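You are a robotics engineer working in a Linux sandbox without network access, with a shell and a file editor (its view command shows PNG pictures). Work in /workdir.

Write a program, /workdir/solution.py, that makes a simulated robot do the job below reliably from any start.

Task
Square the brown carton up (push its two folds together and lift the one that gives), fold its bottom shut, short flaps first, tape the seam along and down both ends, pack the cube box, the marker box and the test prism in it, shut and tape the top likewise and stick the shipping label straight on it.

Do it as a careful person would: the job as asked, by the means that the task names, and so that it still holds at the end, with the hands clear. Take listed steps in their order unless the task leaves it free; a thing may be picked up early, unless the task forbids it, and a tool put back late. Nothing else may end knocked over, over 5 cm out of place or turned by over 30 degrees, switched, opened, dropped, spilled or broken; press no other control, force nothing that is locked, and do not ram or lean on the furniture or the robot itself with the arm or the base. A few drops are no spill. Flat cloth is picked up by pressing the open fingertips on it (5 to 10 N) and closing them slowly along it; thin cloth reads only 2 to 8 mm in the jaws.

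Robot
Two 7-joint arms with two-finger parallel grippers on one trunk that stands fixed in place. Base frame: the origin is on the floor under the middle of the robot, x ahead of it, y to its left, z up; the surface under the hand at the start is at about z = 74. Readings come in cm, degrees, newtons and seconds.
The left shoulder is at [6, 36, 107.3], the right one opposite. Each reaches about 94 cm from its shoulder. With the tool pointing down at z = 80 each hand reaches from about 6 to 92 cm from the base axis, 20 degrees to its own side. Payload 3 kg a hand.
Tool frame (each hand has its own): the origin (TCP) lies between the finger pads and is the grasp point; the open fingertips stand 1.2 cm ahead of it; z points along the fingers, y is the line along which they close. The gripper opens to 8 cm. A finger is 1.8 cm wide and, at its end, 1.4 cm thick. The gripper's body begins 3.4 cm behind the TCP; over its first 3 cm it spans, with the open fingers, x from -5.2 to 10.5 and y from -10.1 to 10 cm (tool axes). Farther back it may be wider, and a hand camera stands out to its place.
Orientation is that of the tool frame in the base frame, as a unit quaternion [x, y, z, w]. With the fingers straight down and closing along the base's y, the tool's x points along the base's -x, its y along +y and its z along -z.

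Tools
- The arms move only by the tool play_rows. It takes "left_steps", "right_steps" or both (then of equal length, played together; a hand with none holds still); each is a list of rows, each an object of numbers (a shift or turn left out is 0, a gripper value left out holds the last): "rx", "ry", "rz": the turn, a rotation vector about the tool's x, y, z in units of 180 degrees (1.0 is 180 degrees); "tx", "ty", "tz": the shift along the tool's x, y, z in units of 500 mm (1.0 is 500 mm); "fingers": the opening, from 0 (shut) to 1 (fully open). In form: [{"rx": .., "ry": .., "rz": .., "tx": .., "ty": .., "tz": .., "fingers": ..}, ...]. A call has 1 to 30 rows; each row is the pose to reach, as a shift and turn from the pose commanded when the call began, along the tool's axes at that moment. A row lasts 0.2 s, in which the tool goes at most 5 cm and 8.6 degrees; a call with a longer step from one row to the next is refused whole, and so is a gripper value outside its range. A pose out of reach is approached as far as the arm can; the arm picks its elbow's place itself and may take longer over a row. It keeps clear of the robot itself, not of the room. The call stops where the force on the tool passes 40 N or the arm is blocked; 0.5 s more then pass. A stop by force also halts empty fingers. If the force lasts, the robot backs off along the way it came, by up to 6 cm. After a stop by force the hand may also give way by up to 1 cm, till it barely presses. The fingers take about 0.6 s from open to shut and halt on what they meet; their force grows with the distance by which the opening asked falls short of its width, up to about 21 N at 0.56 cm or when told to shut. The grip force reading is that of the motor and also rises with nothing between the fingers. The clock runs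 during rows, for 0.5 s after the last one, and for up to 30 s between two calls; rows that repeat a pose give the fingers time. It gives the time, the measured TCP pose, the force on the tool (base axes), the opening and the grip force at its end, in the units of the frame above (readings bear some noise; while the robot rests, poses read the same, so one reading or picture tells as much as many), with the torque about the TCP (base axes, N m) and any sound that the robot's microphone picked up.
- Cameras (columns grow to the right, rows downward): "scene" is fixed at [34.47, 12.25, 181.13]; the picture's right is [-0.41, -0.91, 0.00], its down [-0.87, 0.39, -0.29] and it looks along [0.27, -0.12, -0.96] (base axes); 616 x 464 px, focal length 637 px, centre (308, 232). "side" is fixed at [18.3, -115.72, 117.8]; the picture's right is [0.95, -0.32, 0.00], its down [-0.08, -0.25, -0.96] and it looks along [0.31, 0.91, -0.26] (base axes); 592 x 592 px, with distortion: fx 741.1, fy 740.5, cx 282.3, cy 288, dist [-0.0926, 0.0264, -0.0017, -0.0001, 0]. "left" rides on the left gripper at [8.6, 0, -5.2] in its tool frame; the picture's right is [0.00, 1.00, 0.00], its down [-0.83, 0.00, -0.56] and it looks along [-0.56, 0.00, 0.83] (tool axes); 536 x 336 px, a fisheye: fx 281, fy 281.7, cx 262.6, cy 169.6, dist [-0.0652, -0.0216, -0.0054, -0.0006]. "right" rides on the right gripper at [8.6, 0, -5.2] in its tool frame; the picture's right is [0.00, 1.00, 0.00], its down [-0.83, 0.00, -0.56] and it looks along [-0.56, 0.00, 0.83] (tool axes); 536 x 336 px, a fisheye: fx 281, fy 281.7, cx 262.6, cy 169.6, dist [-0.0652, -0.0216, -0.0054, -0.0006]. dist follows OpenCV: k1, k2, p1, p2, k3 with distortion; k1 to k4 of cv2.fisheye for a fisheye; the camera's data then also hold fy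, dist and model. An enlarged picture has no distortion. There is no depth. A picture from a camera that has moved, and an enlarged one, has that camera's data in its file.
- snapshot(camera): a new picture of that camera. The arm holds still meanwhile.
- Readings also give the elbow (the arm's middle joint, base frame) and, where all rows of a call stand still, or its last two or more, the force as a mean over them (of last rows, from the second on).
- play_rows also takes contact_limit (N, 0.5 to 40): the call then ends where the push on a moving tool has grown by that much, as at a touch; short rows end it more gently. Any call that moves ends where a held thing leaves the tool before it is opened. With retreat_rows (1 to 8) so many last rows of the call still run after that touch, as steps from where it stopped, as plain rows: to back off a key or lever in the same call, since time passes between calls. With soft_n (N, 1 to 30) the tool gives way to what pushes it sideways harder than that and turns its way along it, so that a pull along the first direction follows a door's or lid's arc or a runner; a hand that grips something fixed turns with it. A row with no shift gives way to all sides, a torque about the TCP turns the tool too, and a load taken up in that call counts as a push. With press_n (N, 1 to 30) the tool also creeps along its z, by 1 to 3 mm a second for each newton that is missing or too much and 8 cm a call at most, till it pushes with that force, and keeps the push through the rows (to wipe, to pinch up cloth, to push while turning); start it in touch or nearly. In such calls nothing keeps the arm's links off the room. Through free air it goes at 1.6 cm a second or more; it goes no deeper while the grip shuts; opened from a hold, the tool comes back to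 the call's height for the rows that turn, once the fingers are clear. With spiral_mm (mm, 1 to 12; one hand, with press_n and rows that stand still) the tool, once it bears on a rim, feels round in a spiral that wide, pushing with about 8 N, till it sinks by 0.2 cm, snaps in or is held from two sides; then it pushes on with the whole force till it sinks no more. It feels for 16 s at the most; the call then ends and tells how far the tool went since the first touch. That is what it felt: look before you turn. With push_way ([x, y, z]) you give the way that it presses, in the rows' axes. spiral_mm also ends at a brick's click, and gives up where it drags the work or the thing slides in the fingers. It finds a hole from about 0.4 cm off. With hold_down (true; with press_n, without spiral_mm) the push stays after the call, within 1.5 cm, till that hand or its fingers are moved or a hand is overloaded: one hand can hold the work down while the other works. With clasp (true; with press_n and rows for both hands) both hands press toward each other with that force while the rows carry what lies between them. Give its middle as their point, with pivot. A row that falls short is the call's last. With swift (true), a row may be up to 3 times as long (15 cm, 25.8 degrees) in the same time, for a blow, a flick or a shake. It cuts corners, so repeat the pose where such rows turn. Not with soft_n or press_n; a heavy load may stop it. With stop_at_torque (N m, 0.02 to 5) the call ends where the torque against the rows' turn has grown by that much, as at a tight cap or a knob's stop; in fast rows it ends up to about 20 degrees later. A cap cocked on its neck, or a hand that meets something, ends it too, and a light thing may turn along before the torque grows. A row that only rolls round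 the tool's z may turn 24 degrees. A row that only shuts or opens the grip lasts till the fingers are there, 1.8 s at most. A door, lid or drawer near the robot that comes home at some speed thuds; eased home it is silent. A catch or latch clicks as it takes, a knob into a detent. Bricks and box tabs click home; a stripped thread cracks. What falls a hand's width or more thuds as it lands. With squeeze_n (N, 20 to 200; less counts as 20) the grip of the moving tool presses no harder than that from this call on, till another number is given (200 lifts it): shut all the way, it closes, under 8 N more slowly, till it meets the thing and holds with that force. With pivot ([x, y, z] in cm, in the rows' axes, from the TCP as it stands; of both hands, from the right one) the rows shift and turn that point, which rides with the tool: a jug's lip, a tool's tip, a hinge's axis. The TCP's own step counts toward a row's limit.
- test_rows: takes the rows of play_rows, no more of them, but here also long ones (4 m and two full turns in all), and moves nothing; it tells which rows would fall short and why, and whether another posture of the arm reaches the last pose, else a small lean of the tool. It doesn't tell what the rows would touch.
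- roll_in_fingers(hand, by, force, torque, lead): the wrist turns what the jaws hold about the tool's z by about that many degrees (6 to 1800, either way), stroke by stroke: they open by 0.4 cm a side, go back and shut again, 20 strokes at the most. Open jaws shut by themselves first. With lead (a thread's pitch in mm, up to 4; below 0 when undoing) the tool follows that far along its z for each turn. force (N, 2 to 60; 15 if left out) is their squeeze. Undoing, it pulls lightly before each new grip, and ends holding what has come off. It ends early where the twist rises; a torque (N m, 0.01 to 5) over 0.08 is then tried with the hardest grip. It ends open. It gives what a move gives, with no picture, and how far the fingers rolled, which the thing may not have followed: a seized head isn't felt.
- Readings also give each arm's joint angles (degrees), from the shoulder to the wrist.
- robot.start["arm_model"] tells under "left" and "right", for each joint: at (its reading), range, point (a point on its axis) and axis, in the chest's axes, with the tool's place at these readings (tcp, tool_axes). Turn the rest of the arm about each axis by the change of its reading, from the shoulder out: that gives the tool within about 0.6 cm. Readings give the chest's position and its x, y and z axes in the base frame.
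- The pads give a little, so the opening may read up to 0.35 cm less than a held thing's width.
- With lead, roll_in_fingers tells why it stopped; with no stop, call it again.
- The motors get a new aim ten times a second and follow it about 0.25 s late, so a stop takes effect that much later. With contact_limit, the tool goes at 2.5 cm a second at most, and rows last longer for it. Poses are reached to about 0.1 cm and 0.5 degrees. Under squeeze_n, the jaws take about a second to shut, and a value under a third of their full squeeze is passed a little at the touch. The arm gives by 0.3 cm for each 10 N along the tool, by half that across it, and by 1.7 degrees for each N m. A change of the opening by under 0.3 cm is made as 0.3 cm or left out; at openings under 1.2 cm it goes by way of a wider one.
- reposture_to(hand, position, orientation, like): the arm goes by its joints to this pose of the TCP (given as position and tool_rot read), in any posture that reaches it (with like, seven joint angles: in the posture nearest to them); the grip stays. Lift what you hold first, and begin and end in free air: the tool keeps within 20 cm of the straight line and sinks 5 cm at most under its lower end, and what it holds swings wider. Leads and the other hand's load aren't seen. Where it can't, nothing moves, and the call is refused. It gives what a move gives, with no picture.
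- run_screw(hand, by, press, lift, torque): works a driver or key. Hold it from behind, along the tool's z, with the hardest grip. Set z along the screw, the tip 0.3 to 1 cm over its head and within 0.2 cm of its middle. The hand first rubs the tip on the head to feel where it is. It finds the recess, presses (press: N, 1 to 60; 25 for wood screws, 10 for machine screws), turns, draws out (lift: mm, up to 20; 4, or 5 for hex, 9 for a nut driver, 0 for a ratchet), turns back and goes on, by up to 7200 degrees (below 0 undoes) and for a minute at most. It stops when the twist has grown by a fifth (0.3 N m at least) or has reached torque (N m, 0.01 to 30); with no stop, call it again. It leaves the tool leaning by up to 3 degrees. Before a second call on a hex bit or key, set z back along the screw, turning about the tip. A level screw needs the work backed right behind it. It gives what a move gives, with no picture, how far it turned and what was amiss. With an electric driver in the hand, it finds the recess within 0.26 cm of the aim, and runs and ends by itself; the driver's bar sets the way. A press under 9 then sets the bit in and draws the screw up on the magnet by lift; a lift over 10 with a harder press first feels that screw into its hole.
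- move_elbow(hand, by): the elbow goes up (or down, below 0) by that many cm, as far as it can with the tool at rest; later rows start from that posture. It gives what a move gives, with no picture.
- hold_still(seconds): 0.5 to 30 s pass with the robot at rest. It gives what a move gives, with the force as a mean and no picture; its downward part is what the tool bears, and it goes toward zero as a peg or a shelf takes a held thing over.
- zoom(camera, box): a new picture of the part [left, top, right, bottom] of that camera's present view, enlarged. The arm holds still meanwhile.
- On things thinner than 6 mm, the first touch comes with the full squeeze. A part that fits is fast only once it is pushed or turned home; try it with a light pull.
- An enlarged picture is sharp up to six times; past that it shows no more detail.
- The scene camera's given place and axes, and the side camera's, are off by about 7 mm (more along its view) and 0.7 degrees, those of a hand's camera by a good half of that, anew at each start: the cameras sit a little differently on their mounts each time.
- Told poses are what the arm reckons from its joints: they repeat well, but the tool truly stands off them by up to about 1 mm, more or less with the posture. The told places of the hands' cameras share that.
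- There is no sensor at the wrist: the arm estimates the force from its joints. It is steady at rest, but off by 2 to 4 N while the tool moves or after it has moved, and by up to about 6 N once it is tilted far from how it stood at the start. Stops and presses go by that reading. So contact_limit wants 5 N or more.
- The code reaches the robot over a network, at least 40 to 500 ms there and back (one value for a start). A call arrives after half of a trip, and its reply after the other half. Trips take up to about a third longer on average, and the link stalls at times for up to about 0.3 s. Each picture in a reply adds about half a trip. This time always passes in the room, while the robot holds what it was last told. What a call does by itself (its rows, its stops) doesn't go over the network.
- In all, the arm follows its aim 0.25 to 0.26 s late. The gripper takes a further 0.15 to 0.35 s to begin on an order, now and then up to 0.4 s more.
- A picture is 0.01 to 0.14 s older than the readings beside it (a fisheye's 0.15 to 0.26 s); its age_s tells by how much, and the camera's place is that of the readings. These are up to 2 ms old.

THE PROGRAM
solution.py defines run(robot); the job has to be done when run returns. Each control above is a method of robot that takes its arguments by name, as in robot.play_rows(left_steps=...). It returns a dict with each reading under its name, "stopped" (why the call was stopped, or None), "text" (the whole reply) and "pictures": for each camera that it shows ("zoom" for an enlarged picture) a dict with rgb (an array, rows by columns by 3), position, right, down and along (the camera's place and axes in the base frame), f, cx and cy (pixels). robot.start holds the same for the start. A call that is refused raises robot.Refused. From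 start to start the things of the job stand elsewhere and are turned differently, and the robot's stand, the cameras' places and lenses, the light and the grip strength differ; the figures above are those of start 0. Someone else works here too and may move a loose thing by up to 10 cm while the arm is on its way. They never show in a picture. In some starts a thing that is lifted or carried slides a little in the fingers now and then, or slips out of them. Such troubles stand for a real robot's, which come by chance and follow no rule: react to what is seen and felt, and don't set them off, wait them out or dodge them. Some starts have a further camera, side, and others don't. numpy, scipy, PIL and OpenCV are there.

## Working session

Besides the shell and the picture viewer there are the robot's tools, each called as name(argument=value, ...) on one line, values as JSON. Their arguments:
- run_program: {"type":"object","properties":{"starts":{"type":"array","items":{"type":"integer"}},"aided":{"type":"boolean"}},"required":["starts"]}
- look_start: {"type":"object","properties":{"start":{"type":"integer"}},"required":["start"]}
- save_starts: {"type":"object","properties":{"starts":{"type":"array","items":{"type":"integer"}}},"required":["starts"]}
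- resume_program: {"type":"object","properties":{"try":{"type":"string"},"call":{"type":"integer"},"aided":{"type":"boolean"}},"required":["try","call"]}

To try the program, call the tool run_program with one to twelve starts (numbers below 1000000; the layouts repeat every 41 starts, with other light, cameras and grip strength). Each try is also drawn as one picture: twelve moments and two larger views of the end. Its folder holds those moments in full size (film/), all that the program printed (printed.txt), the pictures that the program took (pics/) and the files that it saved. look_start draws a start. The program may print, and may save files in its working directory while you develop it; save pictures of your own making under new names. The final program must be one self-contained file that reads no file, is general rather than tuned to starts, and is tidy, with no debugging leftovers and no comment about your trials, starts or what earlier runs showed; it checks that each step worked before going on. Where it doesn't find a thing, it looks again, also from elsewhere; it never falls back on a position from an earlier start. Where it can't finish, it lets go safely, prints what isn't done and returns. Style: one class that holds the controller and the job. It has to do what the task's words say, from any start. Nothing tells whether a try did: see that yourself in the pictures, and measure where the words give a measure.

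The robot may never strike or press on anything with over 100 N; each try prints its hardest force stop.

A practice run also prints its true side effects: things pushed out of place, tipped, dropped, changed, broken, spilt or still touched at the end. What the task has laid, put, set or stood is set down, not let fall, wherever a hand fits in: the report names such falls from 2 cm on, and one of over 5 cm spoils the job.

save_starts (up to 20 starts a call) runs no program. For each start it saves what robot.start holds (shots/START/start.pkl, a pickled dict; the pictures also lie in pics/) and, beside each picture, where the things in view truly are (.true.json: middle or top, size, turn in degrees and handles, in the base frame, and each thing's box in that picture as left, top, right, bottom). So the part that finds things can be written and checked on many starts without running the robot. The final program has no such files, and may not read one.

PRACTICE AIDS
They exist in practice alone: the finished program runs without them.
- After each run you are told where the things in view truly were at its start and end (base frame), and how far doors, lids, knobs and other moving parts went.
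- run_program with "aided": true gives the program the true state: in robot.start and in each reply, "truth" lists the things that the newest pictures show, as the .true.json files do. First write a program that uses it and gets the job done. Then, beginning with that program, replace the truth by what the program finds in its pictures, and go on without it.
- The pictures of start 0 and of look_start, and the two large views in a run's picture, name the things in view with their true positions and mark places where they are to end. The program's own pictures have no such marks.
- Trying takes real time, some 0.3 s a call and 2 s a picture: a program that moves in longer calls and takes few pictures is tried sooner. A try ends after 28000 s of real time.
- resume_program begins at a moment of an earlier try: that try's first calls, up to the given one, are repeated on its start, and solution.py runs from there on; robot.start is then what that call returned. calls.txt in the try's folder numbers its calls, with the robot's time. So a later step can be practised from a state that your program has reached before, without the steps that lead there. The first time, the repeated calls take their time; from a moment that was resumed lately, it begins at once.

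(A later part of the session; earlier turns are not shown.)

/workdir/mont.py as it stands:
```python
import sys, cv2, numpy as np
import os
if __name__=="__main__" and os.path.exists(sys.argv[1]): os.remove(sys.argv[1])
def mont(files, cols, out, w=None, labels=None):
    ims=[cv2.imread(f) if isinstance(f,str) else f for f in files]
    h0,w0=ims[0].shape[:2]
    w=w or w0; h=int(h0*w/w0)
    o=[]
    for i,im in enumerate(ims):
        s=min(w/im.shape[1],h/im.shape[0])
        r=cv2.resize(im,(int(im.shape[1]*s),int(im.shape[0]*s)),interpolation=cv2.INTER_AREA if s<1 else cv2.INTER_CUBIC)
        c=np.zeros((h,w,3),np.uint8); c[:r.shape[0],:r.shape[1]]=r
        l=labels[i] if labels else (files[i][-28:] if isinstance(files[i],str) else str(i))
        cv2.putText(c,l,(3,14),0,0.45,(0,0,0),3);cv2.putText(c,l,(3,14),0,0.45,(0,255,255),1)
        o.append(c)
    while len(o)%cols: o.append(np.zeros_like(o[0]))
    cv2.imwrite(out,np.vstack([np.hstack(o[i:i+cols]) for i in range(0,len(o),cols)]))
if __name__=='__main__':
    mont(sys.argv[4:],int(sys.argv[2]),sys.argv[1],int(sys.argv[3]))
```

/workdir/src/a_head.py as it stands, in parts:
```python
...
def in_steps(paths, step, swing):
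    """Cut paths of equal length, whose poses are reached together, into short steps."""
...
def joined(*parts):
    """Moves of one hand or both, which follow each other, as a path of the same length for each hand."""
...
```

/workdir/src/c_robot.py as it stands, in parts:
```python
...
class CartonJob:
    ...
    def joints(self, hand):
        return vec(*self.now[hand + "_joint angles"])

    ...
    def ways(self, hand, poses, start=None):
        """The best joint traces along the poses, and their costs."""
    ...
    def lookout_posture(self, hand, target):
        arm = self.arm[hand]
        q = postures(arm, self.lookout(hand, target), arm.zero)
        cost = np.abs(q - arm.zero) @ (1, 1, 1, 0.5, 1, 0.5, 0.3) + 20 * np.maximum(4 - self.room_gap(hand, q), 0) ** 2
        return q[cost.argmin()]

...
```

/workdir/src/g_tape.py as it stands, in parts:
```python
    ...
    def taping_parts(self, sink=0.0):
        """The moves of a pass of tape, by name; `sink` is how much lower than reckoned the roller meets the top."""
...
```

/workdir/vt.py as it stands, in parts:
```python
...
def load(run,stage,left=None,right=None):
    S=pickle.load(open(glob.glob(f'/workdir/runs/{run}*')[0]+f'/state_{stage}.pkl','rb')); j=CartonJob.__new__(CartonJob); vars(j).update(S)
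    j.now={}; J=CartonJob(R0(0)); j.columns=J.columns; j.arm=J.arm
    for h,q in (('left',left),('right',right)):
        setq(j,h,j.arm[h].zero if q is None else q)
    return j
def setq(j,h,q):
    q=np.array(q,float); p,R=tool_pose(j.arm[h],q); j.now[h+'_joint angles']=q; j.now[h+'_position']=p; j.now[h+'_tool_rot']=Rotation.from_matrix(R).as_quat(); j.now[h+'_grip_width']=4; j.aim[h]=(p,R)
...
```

```bash
cd /workdir; cat src/b_vision.py
```

```text
# ---------------------------------------------------------------- pictures

def project(view, points):
    """Pixels of points in a view, which is a pinhole or a fisheye picture."""
    x, y, z = np.moveaxis((points - view.position) @ view.axes, -1, 0)
    if view.dist is None:
        scale = 1 / np.maximum(z, 0.5)
    else:
        off = np.hypot(x, y) + 1e-9
        theta = np.minimum(np.arctan2(off, z), 1.4)
        scale = theta * np.polyval([*view.dist[::-1], 1], theta ** 2) / off
    return np.stack([x * scale, y * scale], -1) * view.focal + view.centre


def on_level(view, pixels, z):
    """Points at height z that these pixels of a pinhole view show."""
    flat = (np.asarray(pixels, float) - view.centre) / view.focal
    rays = np.concatenate([flat, np.ones_like(flat[..., :1])], -1) @ view.axes.T
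    return view.position + rays * (z - view.position[2]) / rays[..., 2:]


def sample(image, pixels, outside=0.0):
    pixels = pixels.astype(np.float32)
    return cv2.remap(image, pixels[..., 0], pixels[..., 1], cv2.INTER_LINEAR, borderValue=outside)


def tones(rgb, table):
    """Redness, blueness and lightness of each pixel, as logarithms against the table's colour."""
    level = np.log((cv2.GaussianBlur(rgb.astype(np.float32), (0, 0), 0.8) + 4) / (table + 4).astype(np.float32))
    return level[..., 0] - level[..., 1], level[..., 2] - level[..., 1], level[..., 1]


COLOURS = {
    "brown": lambda r, b, light: (r - b > 0.15) & (r < 0.55) & (b > -0.9) & (b < -0.06),
    "red": lambda r, b, light: (r > 0.4) & (b > -0.2) & (light > -2),
    "yellow": lambda r, b, light: (b < -0.65) & (r < 0.38) & (light > -1),
    "blue": lambda r, b, light: (b - r > 0.38) & (light > -2),
    "dark": lambda r, b, light: (light < -0.7) & (b - r > 0.02) & (b - r < 0.5),
    "white": lambda r, b, light: (b - r > 0.055) & (b - r < 0.3) & (light > -0.7),
    "pale": lambda r, b, light: (b - r > 0.035) & (light > -0.7),
}


def colour_mask(view, *names):
    return np.any([COLOURS[name](*view.tones) for name in names], axis=0).astype(np.uint8)


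def blobs(mask, least):
    """The pixels of each patch of at least that size, largest first."""
    _, labels, stats, _ = cv2.connectedComponentsWithStats(mask)
    order = 1 + np.argsort(-stats[1:, cv2.CC_STAT_AREA])
    return [np.argwhere(labels == i)[:, ::-1] for i in order if stats[i, cv2.CC_STAT_AREA] >= least]


def draw(view, hulls):
    """The share of each pixel that the convex polygons cover."""
    height, width = view.hidden.shape
    image = np.zeros((2 * height, 2 * width), np.uint8)
    for hull in hulls:
        cv2.fillConvexPoly(image, np.int32(np.clip(hull * 2 + 0.5, -9000, 9000) * 16), 255, shift=4)
    return cv2.resize(image, (width, height), interpolation=cv2.INTER_AREA).astype(np.float32) / 255


def outline(view, solids):
    """The picture of a union of convex solids, and points on its rim: two vertices, a share, a normal."""
    pixels = project(view, np.vstack(solids))
    hulls, first = [], 0
    for solid in solids:
        own = np.float32(pixels[first:first + len(solid)])
        hulls.append(first + cv2.convexHull(own, returnPoints=False)[:, 0])
        first += len(solid)
    drawn = draw(view, [pixels[hull] for hull in hulls])
    a, b = np.concatenate(hulls), np.concatenate([np.roll(hull, -1) for hull in hulls])
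    counts = np.minimum(np.linalg.norm(pixels[b] - pixels[a], axis=1) / 3 + 0.5, 300).astype(int)
    share = np.concatenate([(np.arange(n) + 0.5) / max(n, 1) for n in counts])[:, None]
    a, b = np.repeat(a, counts), np.repeat(b, counts)
    edge = pixels[b] - pixels[a]
    normal = edge[:, ::-1] * (1, -1) / np.linalg.norm(edge, axis=1, keepdims=True)
    at = pixels[a] + edge * share
    keep = np.zeros(len(at), bool)
    if len(at):
        keep = (sample(drawn, (at + 2 * normal)[None])[0] < 0.3) & (sample(view.hidden, at[None], 1.0)[0] < 0.5)
    return drawn, at[keep], a[keep], b[keep], share[keep], normal[keep]


def fit(views, masks, model, start, spread, reaches=(3, 3, 3, 2, 2, 1.2, 1.2, 0.7, 0.7, 0.5, 0.5)):
    """Fit a model's outline to masks; gives its values and the share of the rim that then agrees.

    model(values, view) gives convex solids; `spread` is how far each value may be from `start`.
    """
    start, spread = np.asarray(start, float), np.asarray(spread, float)
    values, agree = start.copy(), 0.0
    for reach in reaches:
        rows, misses = [], []
        for view, mask in zip(views, masks):
            solids = model(values, view)
            drawn, at, a, b, share, normal = outline(view, solids)
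            if len(at) < 8:
                continue
            points = np.vstack(solids)
            scale = view.focal[0] / np.mean((points - view.position) @ view.axes[:, 2])
            offsets = np.linspace(-reach, reach, 21) * scale
            lines = at[:, None] + normal[:, None] * offsets[:, None]
            misses.append(sample((mask - drawn) * (1 - view.hidden), lines).mean(1) * 2 * reach)
            pixels, slopes = project(view, points), []
            for nudge in np.eye(len(values)) * 0.02:
                moved = (project(view, np.vstack(model(values + nudge, view))) - pixels) / 0.02 / scale
                slopes.append(((moved[a] * (1 - share) + moved[b] * share) * normal).sum(1))
            rows.append(np.transpose(slopes))
        if not rows:
            return start, 0.0
        rows, misses = np.vstack(rows), np.concatenate(misses)
        weight = 1 / (1 + (misses / (0.3 * reach if reach < 1 else reach)) ** 2) ** 2 / reach ** 2
        values += np.linalg.solve((rows.T * weight) @ rows + np.diag(spread ** -2),
                                  (rows.T * weight) @ misses + (start - values) / spread ** 2)
        agree = np.mean(np.abs(misses) < 0.6 * reach)
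    return values, agree


def resampled(view, axes, focal, centre, size):
    """The view as a pinhole camera at the same place would see it."""
    new = SimpleNamespace(**{**vars(view), "axes": axes, "focal": vec(focal, focal), "centre": centre, "dist": None})
    flat = (np.stack(np.meshgrid(np.arange(size[0]), np.arange(size[1])), -1) - centre) / focal
    pixels = project(view, view.position + 50 * (flat @ axes[:, :2].T + axes[:, 2]))
    new.rgb, new.tones = sample(view.rgb, pixels), [sample(tone, pixels) for tone in view.tones]
    new.hidden = sample(view.hidden, pixels, 1.0)
    return new


def close_up(view, point, radius, size=220):
    """A square view of the ball of that radius round the point."""
    way = point - view.position
    focal = size / 2 * np.linalg.norm(way) / radius
    return resampled(view, frame(way, x=view.axes[:, 0]), focal, vec(size, size) / 2, (size, size))


def overhead(view):
    """A view straight down in which a pixel shows the same spot of the table for every camera."""
    centre = (view.position[:2] - (15, -90))[::-1] * 3
    return resampled(view, np.column_stack([-Y, -X, -Z]), 3 * (view.position[2] - TABLE), (480, 330) - centre, (480, 330))


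# ---------------------------------------------------------------- shapes, as lists of convex solids

def cuboid(low, high):
    return corners(block(np.add(low, high) / 2, np.eye(3), np.subtract(high, low)))


def disc(x, y, radius, *heights):
    return np.array([(x + radius * cos(a), y + radius * sin(a), z) for a in range(0, 360, 15) for z in heights])


def standing_at(solids, x, y, yaw):
    axes = turn(Z, yaw)
    return [solid @ axes.T + (x, y, TABLE) for solid in solids]


OPEN, SHUT = (0, 0, 0, 0), (90, 90, 90, 90)


def carton_shape(opening, lower, upper):
    """Walls and flaps about the carton's middle: x along it, y across, z toward the upper flaps.

    Walls count from the one at -y, anticlockwise; a flap's angle is 90 when it is folded shut.
    """
    slant = WIDTH * vec(cos(opening), sin(opening), 0) / 2
    ends = [i * LENGTH / 2 * X + j * slant for i, j in ((-1, -1), (1, -1), (1, 1), (-1, 1))]
    solids = []
    for i in range(4):
        a, b = ends[i], ends[(i + 1) % 4]
        along = (b - a) / (LENGTH, WIDTH)[i % 2]
        out, half, width = vec(along[1], -along[0], 0), WALL / 2 - CARD * (i % 2), (FLAP, SHORT_FLAP)[i % 2]
        solids.append(np.array([p + out * d + Z * z for p in (a, b) for d in (0, CARD) for z in (-half, half)]))
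        for sign, angle in ((-1, lower[i]), (1, upper[i])):
            way, face = sign * Z * cos(angle) - out * sin(angle), out * cos(angle) + sign * Z * sin(angle)
            solids.append(np.array([p + sign * half * Z + way * r + face * d for p in (a + 0.3 * along, b - 0.3 * along)
                                    for r in (0, width) for d in (0, CARD)]))
    return solids


def lying_shape(opening, far=OPEN):
    """The carton on its long wall, about the middle of that wall on the table."""
    lift = vec(WIDTH / 2 * cos(opening), 0, WIDTH / 2 * sin(opening) + CARD)
    return [solid[:, [0, 2, 1]] + lift for solid in carton_shape(opening, OPEN, far)]


def upright_shape(opening, lower, upper):
    """The carton on its lower flaps, about the spot of the table under its middle."""
    return [solid + Z * (hinge_height(lower) - WALL / 2) for solid in carton_shape(opening, lower, upper)]


def hinge_height(lower):
    """Height of the upper long flaps' folds above the table."""
    return WALL + (CARD if lower == SHUT else FLAP + 0.1)


# Each item: length, width, height, colours, shape.
ITEMS = {
    "marker box": (9.0, 4.6, 3.4, ("blue",), [cuboid((-4.5, -2.3, 0), (4.5, 2.3, 3.4))]),
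    "test prism": (10.0, 4.2, 3.6, ("yellow",),
                   [np.array([(x, 2.1 * cos(a), 1.8 + 2.1 * sin(a)) for x in (-5, 5) for a in range(0, 360, 60)])]),
    "cube box": (8.2, 5.4, 3.0, ("white",), [cuboid((-4.1, -2.7, 0), (4.1, 2.7, 3.0))]),
}

# The tape gun's frame has its origin in the handle's middle, x toward the nose and z along the roller.
GUN_LEVEL = 2.9
GUN_RED = [cuboid((-6.3, -1, GUN_LEVEL - 1.35), (6.3, 1, GUN_LEVEL + 1.35)), disc(12.3, 2.8, 3.4, 2 * GUN_LEVEL)]
ROLLER, ROLLER_RADIUS = vec(23.4, -3.45, 0), 1.3
GUN_GRIP = vec(5, 0, 0.3), frame(leaning(-X, 24), x=X)


def gun_boxes(gun):
    """The lying gun as obstacles: handle, roll and nose."""
    parts = (((0, 0, 2.3), 0, (13, 2.4, 4.6)), ((12.6, 2.7, 2.9), 0, (10, 10, 5.8)), ((12.6, 2.7, 2.9), 45, (10, 10, 5.8)),
             ((20.7, -1.8, 2.9), -25, (9, 3.6, 5.8)))
    return [block(gun.at + gun.axes @ at, gun.axes @ turn(Z, yaw), size) for at, yaw, size in parts]


def gun_balls(grip):
    """Spheres, in the tool frame, that cover the gun when the tool has this pose in the gun's frame."""
    parts = ((-5, 0, 1.9), (-1, 0, 1.9), (10.2, 2.7, 3.3), (12.6, 5.1, 3.3), (15, 2.7, 3.3), (12.6, 0.3, 3.3), (19, -1.5, 3.1), (22.5, -2.7, 3.2))
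    return [((vec(x, y, 0) - grip[0]) @ grip[1], radius) for x, y, radius in parts]


# The label lies on its feeder with its free end toward +x; the leaflet leans back toward +x.
LABEL_LENGTH, LABEL_WIDTH, FEEDER_HEIGHT = 11.4, 7.6, 7.5
LABEL_SHAPE = [cuboid((-LABEL_LENGTH / 2, -LABEL_WIDTH / 2, FEEDER_HEIGHT), (LABEL_LENGTH / 2, LABEL_WIDTH / 2, FEEDER_HEIGHT))]
LEAFLET = block((7.65, 0, 13.25), turn(Y, 30), (0.4, 42, 30.6))
```

```bash
cd /workdir; cat src/d_look.py; cat slow.py; cat ex0.py
```

```text
    # ------------------------------------------------------------ seeing

    @staticmethod
    def view_of(picture):
        dist = vec(*picture["dist"]) if picture.get("model") == "fisheye" else None
        return SimpleNamespace(position=vec(*picture["position"]), rgb=np.ascontiguousarray(picture["rgb"]), dist=dist,
                               axes=np.column_stack([unit(picture[key]) for key in ("right", "down", "along")]),
                               focal=vec(picture["f"], picture.get("fy", picture["f"])),
                               centre=vec(picture["cx"], picture["cy"]))

    def camera_of(self, hand, picture):
        """A hand's camera in its tool frame, with the table's colour and the error of its mount, both still unknown."""
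        view, (position, axes) = self.view_of(picture), self.pose(hand)
        view.position, view.axes = axes.T @ (view.position - position), axes.T @ view.axes
        view.table, view.error = None, np.zeros(6)
        return view

    @staticmethod
    def corrected(view, error):
        """The view of a camera that sits off its told place by a shift (cm) and a turn (degrees) in the tool frame."""
        twist = Rotation.from_rotvec(np.radians(view.tool @ error[3:])).as_matrix()
        return SimpleNamespace(**{**vars(view), "position": view.position + view.tool @ error[:3], "axes": twist @ view.axes})

    def picture(self, hand, point=None, radius=None):
        """A view from a hand's camera: all of it, or the ball of that radius round the point, enlarged."""
        camera, (position, axes) = self.camera[hand], self.pose(hand)
        box = None
        if point is not None:
            local = axes.T @ (point - position)
            size = vec(*camera.rgb.shape[1::-1])
            half = size / size[1] * camera.focal[0] * np.arctan(radius / np.linalg.norm(local - camera.position))
            middle = np.clip(project(camera, local), half, size - half)
            box = [int(v) for v in (*(middle - half), *(middle + half))] if half[1] < 0.35 * size[1] else None
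        if box:
            picture = self.call("zoom", camera=hand, box=box)["pictures"]["zoom"]
        else:
            picture = self.call("snapshot", camera=hand)["pictures"][hand]
        return self.develop(hand, picture)

    def develop(self, hand, picture):
        """Add the tones to a picture, and the part of it that the robot hides."""
        camera, view = self.camera[hand], self.view_of(picture)
        position, view.tool = self.pose(hand)
        view.hand = hand
        view = self.corrected(view, camera.error)
        hidden = np.zeros(view.rgb.shape[:2], np.uint8)
        if view.dist is not None:
            hidden[:] = 1
            cv2.circle(hidden, np.int32(view.centre).tolist(), int(0.9 * view.focal[0]), 0, -1)
        inner = self.opening(hand) / 2 - 0.2
        for side in (1, -1):
            for low, high in (((-1.2, inner, -1.5), (1.2, inner + 2.2, 1.5)), ((-1.6, inner + 0.6, -3.6), (1.6, inner + 3.6, -0.5)),
                              ((-3, 0, -6), (3, 10.3, -3.2))):
                pixels = project(view, position + cuboid(low, high) * (1, side, 1) @ view.tool.T)
                cv2.fillConvexPoly(hidden, cv2.convexHull(np.int32(np.clip(pixels, -5000, 5000))), 1)
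        second = self.arm[other(hand)]
        for ball, radius in zip(arm_balls(second, self.joints(other(hand))), second.radius):
            if unit(ball - view.position) @ view.axes[:, 2] > 0.3:
                rim = disc(0, 0, radius + 1, 0) @ frame(ball - view.position, x=view.axes[:, 0]).T + ball
                cv2.fillConvexPoly(hidden, np.int32(np.clip(project(view, rim), -5000, 5000)), 1)
        view.hidden = hidden.astype(np.float32)
        if camera.table is None:
            camera.table = self.table_colour(view)
        view.tones = tones(view.rgb, camera.table)
        return view

    @staticmethod
    def table_colour(view):
        """The commonest bright colour on the middle of the table."""
        spots = np.array([[(x, y, TABLE) for x in np.arange(55, 72, 0.5)] for y in np.arange(-60, 42, 0.5)])
        pixels = project(view, spots)
        colours = sample(cv2.blur(view.rgb, (3, 3)), pixels)[sample(view.hidden, pixels, 1.0) < 0.5].astype(float) + 1
        colours = colours[colours[:, 1] > np.median(colours[:, 1])]
        warmth = np.log(colours[:, 0] / colours[:, 2])
        counts, edges = np.histogram(warmth, np.arange(-0.5, 1, 0.02))
        return np.median(colours[np.abs(warmth - edges[counts.argmax()] - 0.01) < 0.04], axis=0)

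    @staticmethod
    def filled_mask(view, *colours):
        """A colour mask with print and other holes filled."""
        mask = cv2.morphologyEx(colour_mask(view, *colours), cv2.MORPH_OPEN, np.ones((3, 3), np.uint8))
        contours = cv2.findContours(mask, cv2.RETR_EXTERNAL, cv2.CHAIN_APPROX_SIMPLE)[0]
        return cv2.drawContours(mask, contours, -1, 1, -1)

    def search(self, views, name, shape, colours, area, yaws, near=None):
        """Find a rigid thing on the table by its colours; gives its place, or None."""
        points = np.vstack(shape)
        middle = (points.min(0) + points.max(0)) / 2
        radius = np.linalg.norm(points - middle, axis=1).max()
        seeds = []
        for view in views:
            top = self.without_others(overhead(view), name)
            mask = self.filled_mask(top, *colours) * (top.hidden < 0.5)
            for blob in blobs(cv2.morphologyEx(mask, cv2.MORPH_CLOSE, np.ones((7, 7), np.uint8)), 9 * area * 0.35)[:6]:
                spot = on_level(top, blob.mean(0), TABLE + middle[2])
                if len(blob) < 9 * area * 5 and self.on_table(spot) and (near is None or np.linalg.norm((spot - near)[:2]) < 20):
                    seeds += [spot] * all(np.linalg.norm(spot - seed) > 0.4 * radius for seed in seeds)
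        best, best_score = None, 0.0
        for seed in seeds:
            parts = [self.without_others(close_up(view, seed, radius * 1.3 + 3, 150), name) for view in views]
            parts = sorted(parts, key=lambda part: part.hidden.mean() + np.linalg.norm(part.position - seed) / 100)[:3]
            masks = [self.filled_mask(part, *colours) for part in parts]

            def model(values, _=None):
                return standing_at(shape, *values)

            def score(values):
                drawn = [outline(part, model(values))[0] * (1 - part.hidden) for part in parts]
                return sum((d * mask).sum() for d, mask in zip(drawn, masks)) / (sum(d.sum() for d in drawn) + 50)

            starts = sorted(([*(seed - turn(Z, yaw) @ middle)[:2], yaw] for yaw in yaws), key=score)
            for start in starts[-2:]:
                values, agree = fit(parts, masks, model, start, (10, 10, 40), np.minimum(radius / 3, (6, 6, 3, 3, 2, 1.2, 0.7, 0.7)))
                if agree * score(values) > best_score and self.on_table(values):
                    best, best_score = values, agree * score(values)
        return place(*best, score=best_score) if best_score > 0.25 else None

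    def on_table(self, spots):
        x, y = spots[..., 0], spots[..., 1]
        return (x > self.near_edge) & (x < self.near_edge + 66) & (y > self.right_end + 1) & (y < self.left_end - 1)

    def without_others(self, view, name):
        """The view with the fixtures hidden that could be taken for the named thing."""
        alike = {"cube box": ("leaflet", "feeder"), "label": ("leaflet",), "carton": ("tape gun",), "test prism": ("tape gun",)}
        hulls = [cv2.convexHull(np.float32(project(view, corners(box))))[:, 0]
                 for thing in alike.get(name, ()) for box in self.things.get(thing, ())]
        return SimpleNamespace(**{**vars(view), "hidden": np.maximum(view.hidden, draw(view, hulls))})

    def find_table(self, views):
        """The table's near edge and its two ends: the lines beyond which little has the table's colour."""
        tops = [overhead(view) for view in views]
        seen = sum(1 - top.hidden for top in tops)
        off = sum((cv2.blur(top.tones[1] - top.tones[0], (3, 3)) > 0.028) * (1 - top.hidden) for top in tops)
        xs = on_level(tops[0], [(0, row) for row in range(len(seen))], TABLE)[:, 0]
        ys = on_level(tops[0], [(column, 0) for column in range(seen.shape[1])], TABLE)[:, 1]

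        def first_off(part, axis, candidates, values):
            share = ((off * part).sum(axis) + 1) / ((seen * part).sum(axis) + 1)
            return values[candidates & (share > 0.6)]

        self.near_edge = first_off(np.abs(ys + 10) < 50, 1, xs < 60, xs).max(initial=18)
        strip = (np.abs(xs - self.near_edge - 24) < 22)[:, None]
        self.left_end = first_off(strip, 0, ys > 40, ys).min(initial=60)
        self.right_end = first_off(strip, 0, ys < -60, ys).max(initial=-85)

    def find_leaflet(self, views):
        """The leaflet, by its lower part, which stands out against the table."""
        tops = [overhead(view) for view in views]
        masks, feet = [], []
        for top in tops:
            spots = on_level(top, np.stack(np.meshgrid(*map(np.arange, top.hidden.shape[::-1])), -1), TABLE)
            pale = colour_mask(top, "pale") * self.on_table(spots) * (top.hidden < 0.5)
            masks.append(cv2.morphologyEx(pale, cv2.MORPH_OPEN, np.ones((3, 3), np.uint8)))
            feet += [spots[blob[:, 1], blob[:, 0]] for blob in blobs(masks[-1], 2500)[:1]]
            covered = cv2.dilate(colour_mask(top, "brown", "dark", "red"), np.ones((5, 5), np.uint8))
            top.hidden = np.maximum(top.hidden, np.float32(covered | ~self.on_table(spots)))
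        if not feet:
            return None
        feet = np.vstack(feet)
        front = np.percentile(feet[:, 0], 2)
        start = (front, np.median(feet[feet[:, 0] < front + 8, 1]), 0)
        values, _ = fit(tops, masks, lambda values, _: standing_at([corners(LEAFLET)], *values), start, (10, 10, 20),
                        (8, 8, 5, 5, 3, 3, 1.5, 1.5, 0.9, 0.9))
        return place(*values)

    def find_label(self, views):
        """The label on its feeder; its x points to the free end."""
        feeder = self.search(views, "label", [cuboid((-6, -5.9, 0), (6, 5.9, FEEDER_HEIGHT))], ("dark", "white"), 150,
                             range(0, 90, 15))
        label = feeder and self.search(views, "label", LABEL_SHAPE, ("white",), 90, range(0, 180, 15), feeder.at)
        if label and (label.at - feeder.at) @ label.u < 0:
            label = place(*label.at[:2], label.yaw + 180)
        return label

    def find_item(self, views, name):
        length, width, _, colours, shape = ITEMS[name]
        return self.search(views, name, shape, colours, length * width, range(0, 180, 15))

    def find_gun(self, views):
        near = None
        for view in views:
            top = overhead(view)
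            red = cv2.morphologyEx(colour_mask(top, "red") * (top.hidden < 0.5), cv2.MORPH_CLOSE, np.ones((3, 3), np.uint8))
            parts = blobs(red, 120)[:2]
            if len(parts) == 2:
                handle, hub = sorted(parts, key=lambda part: np.divide(*np.linalg.eigvalsh(np.cov(part.T))))
                handle, hub = on_level(top, handle.mean(0), TABLE + GUN_LEVEL), on_level(top, hub.mean(0), TABLE + 2 * GUN_LEVEL)
                parts = [close_up(each, (handle + hub) / 2, 16) for each in views]
                values, agree = fit(parts, [colour_mask(part, "red") for part in parts],
                                    lambda values, _: standing_at(GUN_RED, *values),
                                    (*handle[:2], heading(hub - handle) - 12), (5, 5, 20), (2, 2, 1.2, 1.2, 0.7, 0.7, 0.5))
                if agree > (near.score if near else 0.4):
                    near = place(*values, score=agree)
        return near

    def find_flat_carton(self, views):
        """The flat carton, about the middle of its lower long wall; its x points to the fold that lifts."""
        flat = self.search(views, "carton", lying_shape(2), ("brown",), 1000, range(-180, 0, 10))
        if flat is None:
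            return None
        dark = []
        for along in (5, 11):
            slit = flat.at + Z + np.array([[flat.u * (along + d) + flat.v * v for d in np.linspace(-1, 1, 11)]
                                           for v in (-11, -9, -7, 7, 9, 11)])
            dark.append(sum(np.ptp(sample(view.tones[2], project(view, slit)), axis=1).sum()
                            * (sample(view.hidden, project(view, slit), 1.0).max() < 0.5) for view in views))
        return flat if dark[0] > dark[1] else place(*(flat.at + 16 * flat.u)[:2], flat.yaw + 180)

    def note_leaflet(self, leaflet):
        self.leaflet = leaflet
        self.things["leaflet"] = [block(leaflet.at + leaflet.axes @ (LEAFLET[0] + 3 * LEAFLET[1][:, 0]), leaflet.axes @ LEAFLET[1],
                                        (6, 42, 30.6))]

    def note_label(self, label):
        self.label = label
        self.things["feeder"] = [block(label.at - 2.6 * label.u + 3.75 * Z, label.axes, (12.4, 12.4, 7.5)),
                                 block(label.at + FEEDER_HEIGHT * Z, label.axes, (LABEL_LENGTH + 1, LABEL_WIDTH + 1, 0.6))]

    def note_item(self, name, item):
        self.items[name] = item
        self.things[name] = [block(item.at + Z * ITEMS[name][2] / 2, item.axes, ITEMS[name][:3])]

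    def note_gun(self, gun):
        self.gun = gun
        self.things["tape gun"] = gun_boxes(gun)

    def note_carton(self, carton, solids):
        self.carton = carton = SimpleNamespace(**{**vars(carton), "shape": solids})
        points = np.vstack(solids)
        low, high = points.min(0), points.max(0)
        self.things["carton"] = [block(carton.at + carton.axes @ (low + high) / 2, carton.axes, high - low)]

    def lookout_views(self, target, radius=None, hands=HANDS):
        self.travel(**{hand: self.lookout_posture(hand, self.station.at) for hand in hands})
        self.wait(0.5)
        return [self.picture(hand, *((target, radius) if radius else ())) for hand in hands]

    def calibrate(self, views, flat):
        """Find how each camera sits off its told place, from views of the flat carton at several turns of the hand."""
        parts = [self.without_others(close_up(view, flat.at + 8 * flat.u, 28, 360), "carton") for view in views]

        def model(values, view):
            true = self.corrected(view, values[4:10] if view.hand == "left" else values[10:])
            return [(solid - true.position) @ true.axes @ view.axes.T + view.position
                    for solid in standing_at(lying_shape(values[3]), *values[:3])]

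        spread = [3, 3, 5, 1] + [0.5, 0.5, 0.5, 0.5, 0.5, 0.5] * 2
        values, agree = fit(parts, [colour_mask(part, "brown") for part in parts], model,
                            [*flat.at[:2], flat.yaw, 2] + [0] * 12, spread, (1.5, 1.5, 0.9, 0.9, 0.6, 0.6, 0.5))
        if agree < 0.7:
            return False
        self.camera["left"].error, self.camera["right"].error = values[4:10], values[10:]
        return True

    def fit_carton(self, views, shape, extras, spread, wide):
        """Fit a shape with further values, from each of these first guesses at them; near its last place, or anywhere."""
        guess, middle = self.carton, np.vstack(shape(extras[0])).mean(0)
        seeds = [(*guess.at[:2], guess.yaw)]
        for view in views if wide else ():
            top = self.without_others(overhead(view), "carton")
            for blob in blobs(colour_mask(top, "brown") * (top.hidden < 0.5), 2500)[:1]:
                spot = on_level(top, blob.mean(0), TABLE + middle[2])
                seeds += [(*(spot - turn(Z, guess.yaw + by) @ middle)[:2], guess.yaw + by) for by in (-40, -20, 0, 20, 40)]

        def fitted(start, size):
            centre = vec(*start[:2], TABLE) + turn(Z, start[2]) @ middle
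            parts = [self.without_others(close_up(view, centre, 27, size), "carton") for view in views]
            return fit(parts, [colour_mask(part, "brown") for part in parts],
                       lambda values, _: standing_at(shape(values[3:]), *values[:3]), start, [8, 8, 25, *spread])

        start = [*seeds[0], *extras[0]]
        if wide:
            start = max((fitted([*seed, *extra], 150) for seed in seeds for extra in extras), key=lambda found: found[1])[0]
        values, agree = fitted(start, 400)
        return place(*values[:3], opening=values[3], flaps=values[4:], score=agree) if agree > 0.75 else None

    def look_at_carton(self, shape, extras, spread):
        """Find the carton from both lookouts and note it."""
        middle = self.carton.at + self.carton.axes @ np.vstack(shape(extras[0])).mean(0)
        for radius in (21, None):
            carton = self.fit_carton(self.lookout_views(middle, radius), shape, extras, spread, wide=radius is None)
            if carton:
                self.note_carton(carton, shape([carton.opening, *carton.flaps]))
                return carton
        raise Unseen("the carton is not as it should be")

    def look_at_lying(self, *openings, far=OPEN):
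        return self.look_at_carton(lambda values: lying_shape(values[0], far), [[angle] for angle in openings], [30])

    def look_at_upright(self, lower, *uppers):
        return self.look_at_carton(lambda values: upright_shape(values[0], lower, values[1:]),
                                   [[90, *upper] for upper in uppers], [8] + [10] * 4)

    @staticmethod
    def seen(look, *arguments, **named):
        try:
            return look(*arguments, **named)
        except Unseen:
            return None

    def survey(self):
        """Find the table and all that lies on it."""
        views = []
        for x, left_y, right_y, lean in ((39, 20, -30, 10), (53, 26, -20, 0)):
            axes = frame(leaning(X, lean), x=-X)
            self.move(rest=4, left=[(vec(x, left_y, 116), axes)], right=[(vec(x, right_y, 116), axes)])
            views += [self.picture(hand) for hand in HANDS]
        self.find_table(views)
        self.station = place(max(55, self.near_edge + 15), -10, STATION_YAW)
        leaflet = self.find_leaflet(views)
        if leaflet:
            self.note_leaflet(leaflet)
        views += self.lookout_views(self.station.at)
        gun = self.find_gun(views)
        if gun:
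            self.note_gun(gun)
        flat = self.find_flat_carton(views)
        if flat and self.calibrate(views, flat):
            views = [self.corrected(view, self.camera[view.hand].error) for view in views]
        gun, flat, label = self.find_gun(views), self.find_flat_carton(views), self.find_label(views)
        if not (gun and flat and label):
            raise RuntimeError("the carton, the tape gun or the label is not to be seen")
        self.note_gun(gun)
        self.note_carton(flat, lying_shape(2))
        self.note_label(label)
        for name in ITEMS:
            item = self.find_item(views, name)
            if item:
                self.note_item(name, item)


def _slow(self, step=3.5, swing=7.5, rest=2, options=None, **paths):
    count = max(len(p) for p in paths.values())
    if count < SLOWMIN or self.stage not in SLOWSTAGES: return CartonJob.try_move(self, step, swing, rest, options, **paths)
    for i in range(0, count, SLOWN):
        t = CartonJob.try_move(self, step, swing, 2, options, **{h: (p + [p[-1]] * count)[i:min(i + SLOWN, count)] for h, p in paths.items()})
        for cam in SLOWCAMS:
            try: self.call("snapshot", camera=cam)
            except Exception: pass
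        self.say("%d " % i + " ".join("%s%s F%s g%.2f" % (h[0], self.pose(h)[0], self.force(h), self.opening(h)) for h in paths) + " " + self.true_carton())
        if t: return t
Aid.try_move = _slow
SLOWMIN, SLOWN, SLOWCAMS, SLOWSTAGES = 8, 3, ("side", "scene"), (FIRST,)

_run0 = Aid.run
def _run(self):
    self.columns = [block(arm.point[0] - 15 * Z, np.eye(3), (16, 16, 44)) for arm in self.arm.values()] + [block((-20, 0, 107), np.eye(3), (12, 12, 200))]
    for arm in self.arm.values():
        if len(arm.link) < 36:
            k = 33 - len(arm.link)
            arm.link, arm.ball, arm.radius = (np.concatenate([a] + [a[-1:]] * k) for a in (arm.link, arm.ball, arm.radius))
            arm.link, arm.radius = np.insert(arm.link, 14, [3] * 3), np.insert(arm.radius, 14, [6.5] * 3)
            arm.ball = np.insert(arm.ball, 14, [arm.point[3] + s * (arm.point[4] - arm.point[3]) for s in (.35, .55, .75)], axis=0)
    self.gun_grip = GUN_GRIP
    if FIRST in ("stand", "square"): self.choose_stations()
    _run0(self)
Aid.run = _run
```

```bash
cd /workdir; ls runs | tail -8; ls runs/052_start0; grep '^## ' runs/052_start0/log.txt | grep -v 'plan' | cut -c1-220; tail -22 runs/052_start0/log.txt | cut -c1-260
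```

```text
045_start0
046_start0
047_start0
048_start0
049_start0
050_start0
051_start0
052_start0
calls.txt
film
film.png
log.txt
pics
printed.txt
solution.py
state_failed.pkl
state_long.pkl
state_short.pkl
state_splay.pkl
state_stand.pkl
state_swivel.pkl
views.pkl
## saw [ 56.1 -16.1] y-16.1 o91.0 f[] s0.94 | C[55.9, -16.3, 74.2] y-16 t0 I[54.7, -20.6, 82.3] w[90.6] b0,0,0,-0 t-,-,0,-0 
## saw [ 53.8 -12.3] y-41.2 o89.8 f[1. 0. 0. 1.] s0.94 | C[48.3, -18.8, 87.1] y-40 t90 I[53.6, -12.6, 91.6] w[88.8] b0,0,-1,-0 t1,-,0,-0 
## == stand call 68 t 167 cpu 3
## saw [ 54.  -12.1] y-41.0 o88.9 f[-44.   0. -45.  -0.] s0.91 | C[48.4, -18.5, 87.1] y-41 t90 I[53.8, -12.4, 91.6] w[88.8] b-46,0,-46,-0 t1,-,1,-0 
## == splay call 78 t 189 cpu 1
## ! 85 stopped in row 28 (right hand): the held thing left the tool; the commanded pose is now the measured one 
## ! 86 stopped in row 1 (right hand): the held thing left the tool; the commanded pose is now the measured one 
## saw [ 54.6 -12.9] y-41.5 o89.1 f[-43.  88. -44.  -1.] s0.87 | C[49.0, -19.3, 87.1] y-41 t90 I[54.4, -13.1, 91.6] w[88.6] b-46,86,-46,-0 t1,-,-,-0 
## ! 101 stopped in row 29 (right hand): the held thing left the tool; the commanded pose is now the measured one 
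## saw [ 53.8 -11.5] y-39.7 o88.2 f[-42.  88. -44.  89.] s0.88 | C[48.2, -18.0, 87.1] y-40 t90 I[53.5, -11.7, 91.6] w[88.1] b-46,85,-46,85 t1,-,1,-0 
## == short call 109 t 279 cpu 1
## saw [ 54.2 -10.9] y-40.9 o91.2 f[46. 88. 46. 87.] s0.92 | C[48.9, -17.5, 87.1] y-40 t90 I[54.2, -11.2, 91.6] w[89.9] b44,87,44,87 t0,-,2,-0 
## == long call 120 t 317 cpu 2
## saw [ 53.8 -10.9] y-68.1 o89.5 f[42. 88. 45. 88.] s0.91 | C[46.0, -14.2, 87.1] y-68 t90 I[53.6, -11.1, 91.6] w[89.7] b43,87,43,87 t0,0,-,-0 
## == swivel call 130 t 339 cpu 1
## costs [101  45 291 116  74 293]
## ! 150 stopped in row 11 (right hand): the force on the tool changed by as much as was asked; the commanded pose now lies on the row's line, as far along as the tool got 
## ! 151 None right hand out of reach, approached as far as the arm can: row 19 (row 19: joint 3, 6 at its end (1 is at the shoulder); short by 0.6 cm and 0.0 degrees) heard:
## FAILED in tape call 151: a move was stopped (a pose is out of reach)
146 play t391 l[50.3 -2.2 93.7] F[-0.6  2.1 16.1] g4.86 q[ 37  14   3 122   2  39 -30] r[ 61.1 -30.5 116.9] F[ 2.2  2.9 -0.2] g2.20 q[-121   21  117  145  -46  -20   16]
147 play t395 l[50.3 -2.2 93.7] F[-0.4  2.1 16.2] g4.88 q[ 37  14   3 122   2  39 -30] r[ 64.4 -38.5  96.7] F[3.2 4.2 1.1] g2.20 q[-91  78  71 137 -54  -7   9]
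148 play t400 l[50.4 -2.2 93.7] F[-0.1  2.1 16.1] g4.88 q[ 37  14   3 122   2  39 -30] r[ 63.7 -36.7 104.5] F[ 2.8  4.3 -1.1] g2.20 q[-93  70  80 141 -49  -7  16] !None ['heard: rip, rip']
149 play t407 l[50.3 -2.2 93.7] F[-0.4  1.9 16. ] g4.90 q[ 37  14   3 122   2  39 -30] r[ 58.9 -24.9 112.7] F[1.5 3.1 0.7] g2.20 q[-122   14  126  153  -26  -30    8] !None ['heard: rip']
150 play t410 l[50.3 -2.3 93.7] F[-1.3  0.7  3.5] g5.00 q[ 37  14   3 122   2  39 -30] r[ 58.9 -24.9 111.8] F[1.8 2.9 2.1] g2.20 q[-121   12  124  153  -27  -31    9] !stopped in row 11 (right hand): the force on the tool changed by as much as was asked; the c
## ! 150 stopped in row 11 (right hand): the force on the tool changed by as much as was asked; the commanded pose now lies on the row's line, as far along as the tool got 
151 play t414 l[50.3 -2.2 93.7] F[-0.9  1.6  2.3] g5.00 q[ 37  14   3 122   2  39 -30] r[ 55.4 -15.7 111.8] F[3.2 2.1 6.5] g2.20 q[-142   10  165  156    2  -32    0] !None ['right hand out of reach, approached as far as the arm can: row 19 (row 19: joint 3, 6
## ! 151 None right hand out of reach, approached as far as the arm can: row 19 (row 19: joint 3, 6 at its end (1 is at the shoulder); short by 0.6 cm and 0.0 degrees) heard:
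## FAILED in tape call 151: a move was stopped (a pose is out of reach)
Traceback (most recent call last):
  File "solution.py", line 1697, in run
    step()
    ~~~~^^
  File "solution.py", line 1589, in tape
    self.lay_tape()
    ~~~~~~~~~~~~~^^
  File "solution.py", line 1576, in lay_tape
    self.move(step=step, swing=4, **parts[name])
    ~~~~~~~~~^^^^^^^^^^^^^^^^^^^^^^^^^^^^^^^^^^^
  File "solution.py", line 538, in move
    raise Stopped(f"a move was stopped ({trouble})")
<run_path>.Stopped: a move was stopped (a pose is out of reach)
```

```bash
cd /workdir; cat > t1.py <<'EOF'
from vt import *
j=load('052_start0','swivel',left=[37,14,3,122,2,39,-30])
print(j.arm['right'].limits.T)
setq(j,'left',j.lookout_posture('left',j.station.at)); setq(j,'right',j.lookout_posture('right',j.station.at))
print(j.joints('left'),j.joints('right'))
parts=j.taping_parts()
P=joined(*parts.values())
poses=in_steps(P,4.5,9)
tr,c=j.ways('right',poses['right'])
for i in range(20):
    t=tr[:,i]; print(round(c[i],1),t[0].round(),t.min(0).round(),t.max(0).round(),np.abs(np.diff(t,axis=0)).max().round())
EOF
OMP_NUM_THREADS=1 python t1.py
```

```text
[[-164.  -99. -164.    6. -164.  -33. -209.]
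 [ 164.   99.  164.  174.  164.  179.  119.]]
[ 37.07 -28.55  -0.44 137.46   3.06  63.68 -22.92] [ 14.11 -45.15 -14.05 147.14  -3.55  72.5  -53.73]
3.3 [  75.  -35.  -76.  129. -122.   -2.   83.] [  75.  -76. -114.  117. -133.  -16.   69.] [128.  36. -54. 144. -86.  56. 105.] 16.0
10.4 [-105.   32.  105.  126. -133.   -5.   98.] [-105.  -29.   69.  114. -140.  -15.   69.] [-72.  77. 139. 142. -91.  58. 112.] 9.0
18.6 [ -94.   76.  106.  138. -111.   33.   48.] [ -96.   28.   62.  123. -130.   10.   34.] [ 12.  99. 115. 147. -91.  97.  90.] 15.0
43.1 [  75.  -29.  -73.  123. -151.   -6.  119.] [  75.  -77. -107.  111. -158.  -15.   69.] [ 97.  26. -29. 140. -94.  62. 119.] 10.0
105.2 [-101.   51.  104.  135. -110.   11.   62.] [-101.   12.   57.  122. -129.  -22.   61.] [ 16.  77. 118. 146. -99.  93.  96.] 27.0
115.0 [-102.   46.  104.  134. -112.    7.   66.] [-102.   10.   57.  120. -129.  -20.   64.] [  16.   76.  118.  146. -103.   93.   97.] 31.0
124.8 [ -92.   85.  107.  139. -113.   41.   44.] [ -96.   31.   62.  123. -130.   11.   34.] [ 12.  99. 115. 147. -92.  97.  89.] 14.0
125.9 [ -88.   99.  109.  140. -117.   53.   38.] [ -96.   31.   62.  123. -130.   11.   34.] [ 12.  99. 115. 147. -92.  97.  89.] 14.0
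163.1 [  76.  -38.  -76.  131. -118.    0.   78.] [  76.  -76. -115.  118. -132.  -17.   69.] [142.  39. -59. 145. -83.  60. 102.] 32.0
202.9 [  77.  -40.  -76.  132. -115.    3.   73.] [  77.  -76. -125.  119. -130.  -18.   68.] [164.  43. -63. 145. -80.  59. 104.] 25.0
287.6 [ 103.   63. -115.  142.  121.   64.  -86.] [  58.   31. -115.  124.   46.   -5.  -88.] [146.  99. -76. 147. 129.  85.  -5.] 14.0
304.4 [ -13.  -18.   21.  136.  110.   18. -111.] [ -60.  -83.    8.   88.  109.  -33. -144.] [-12.  12. 110. 140. 164.  55. -88.] 9.0
304.5 [ -18.  -18.   25.  136.  110.   19. -110.] [ -60.  -83.   13.   88.  109.  -33. -143.] [-17.  12. 110. 140. 164.  54. -88.] 9.0
305.1 [ -25.  -20.   31.  136.  110.   21. -109.] [ -60.  -83.   19.   88.  109.  -33. -143.] [-24.  12. 110. 140. 164.  53. -88.] 8.0
306.2 [ 160.   19. -154.  136.  110.   19. -110.] [ 120.  -12. -164.   88.  109.  -33. -143.] [160.  83. -70. 140. 164.  54. -88.] 9.0
341.2 [-80. -69.  65. 142. 124.  69. -83.] [-119.  -99.   65.  124.   47.   -5.  -83.] [-34. -41. 105. 148. 132.  89.  -5.] 13.0
349.6 [-82. -75.  66. 143. 126.  73. -80.] [-118.  -99.   66.  124.   47.   -5.  -80.] [-34. -48. 105. 149. 136.  93.  -5.] 13.0
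350.3 [-84. -79.  66. 143. 128.  76. -78.] [-117.  -99.   66.  124.   47.   -5.  -78.] [-34. -52. 105. 149. 138.  96.  -5.] 13.0
350.5 [-88. -89.  65. 145. 133.  84. -73.] [-115.  -99.   65.  124.   47.   -5.  -73.] [-34. -52. 105. 150. 146. 102.  -5.] 13.0
350.6 [-93. -99.  65. 146. 138.  91. -67.] [-114.  -99.   65.  124.   47.   -5.  -67.] [-34. -52. 105. 151. 153. 107.  -5.] 13.0
```

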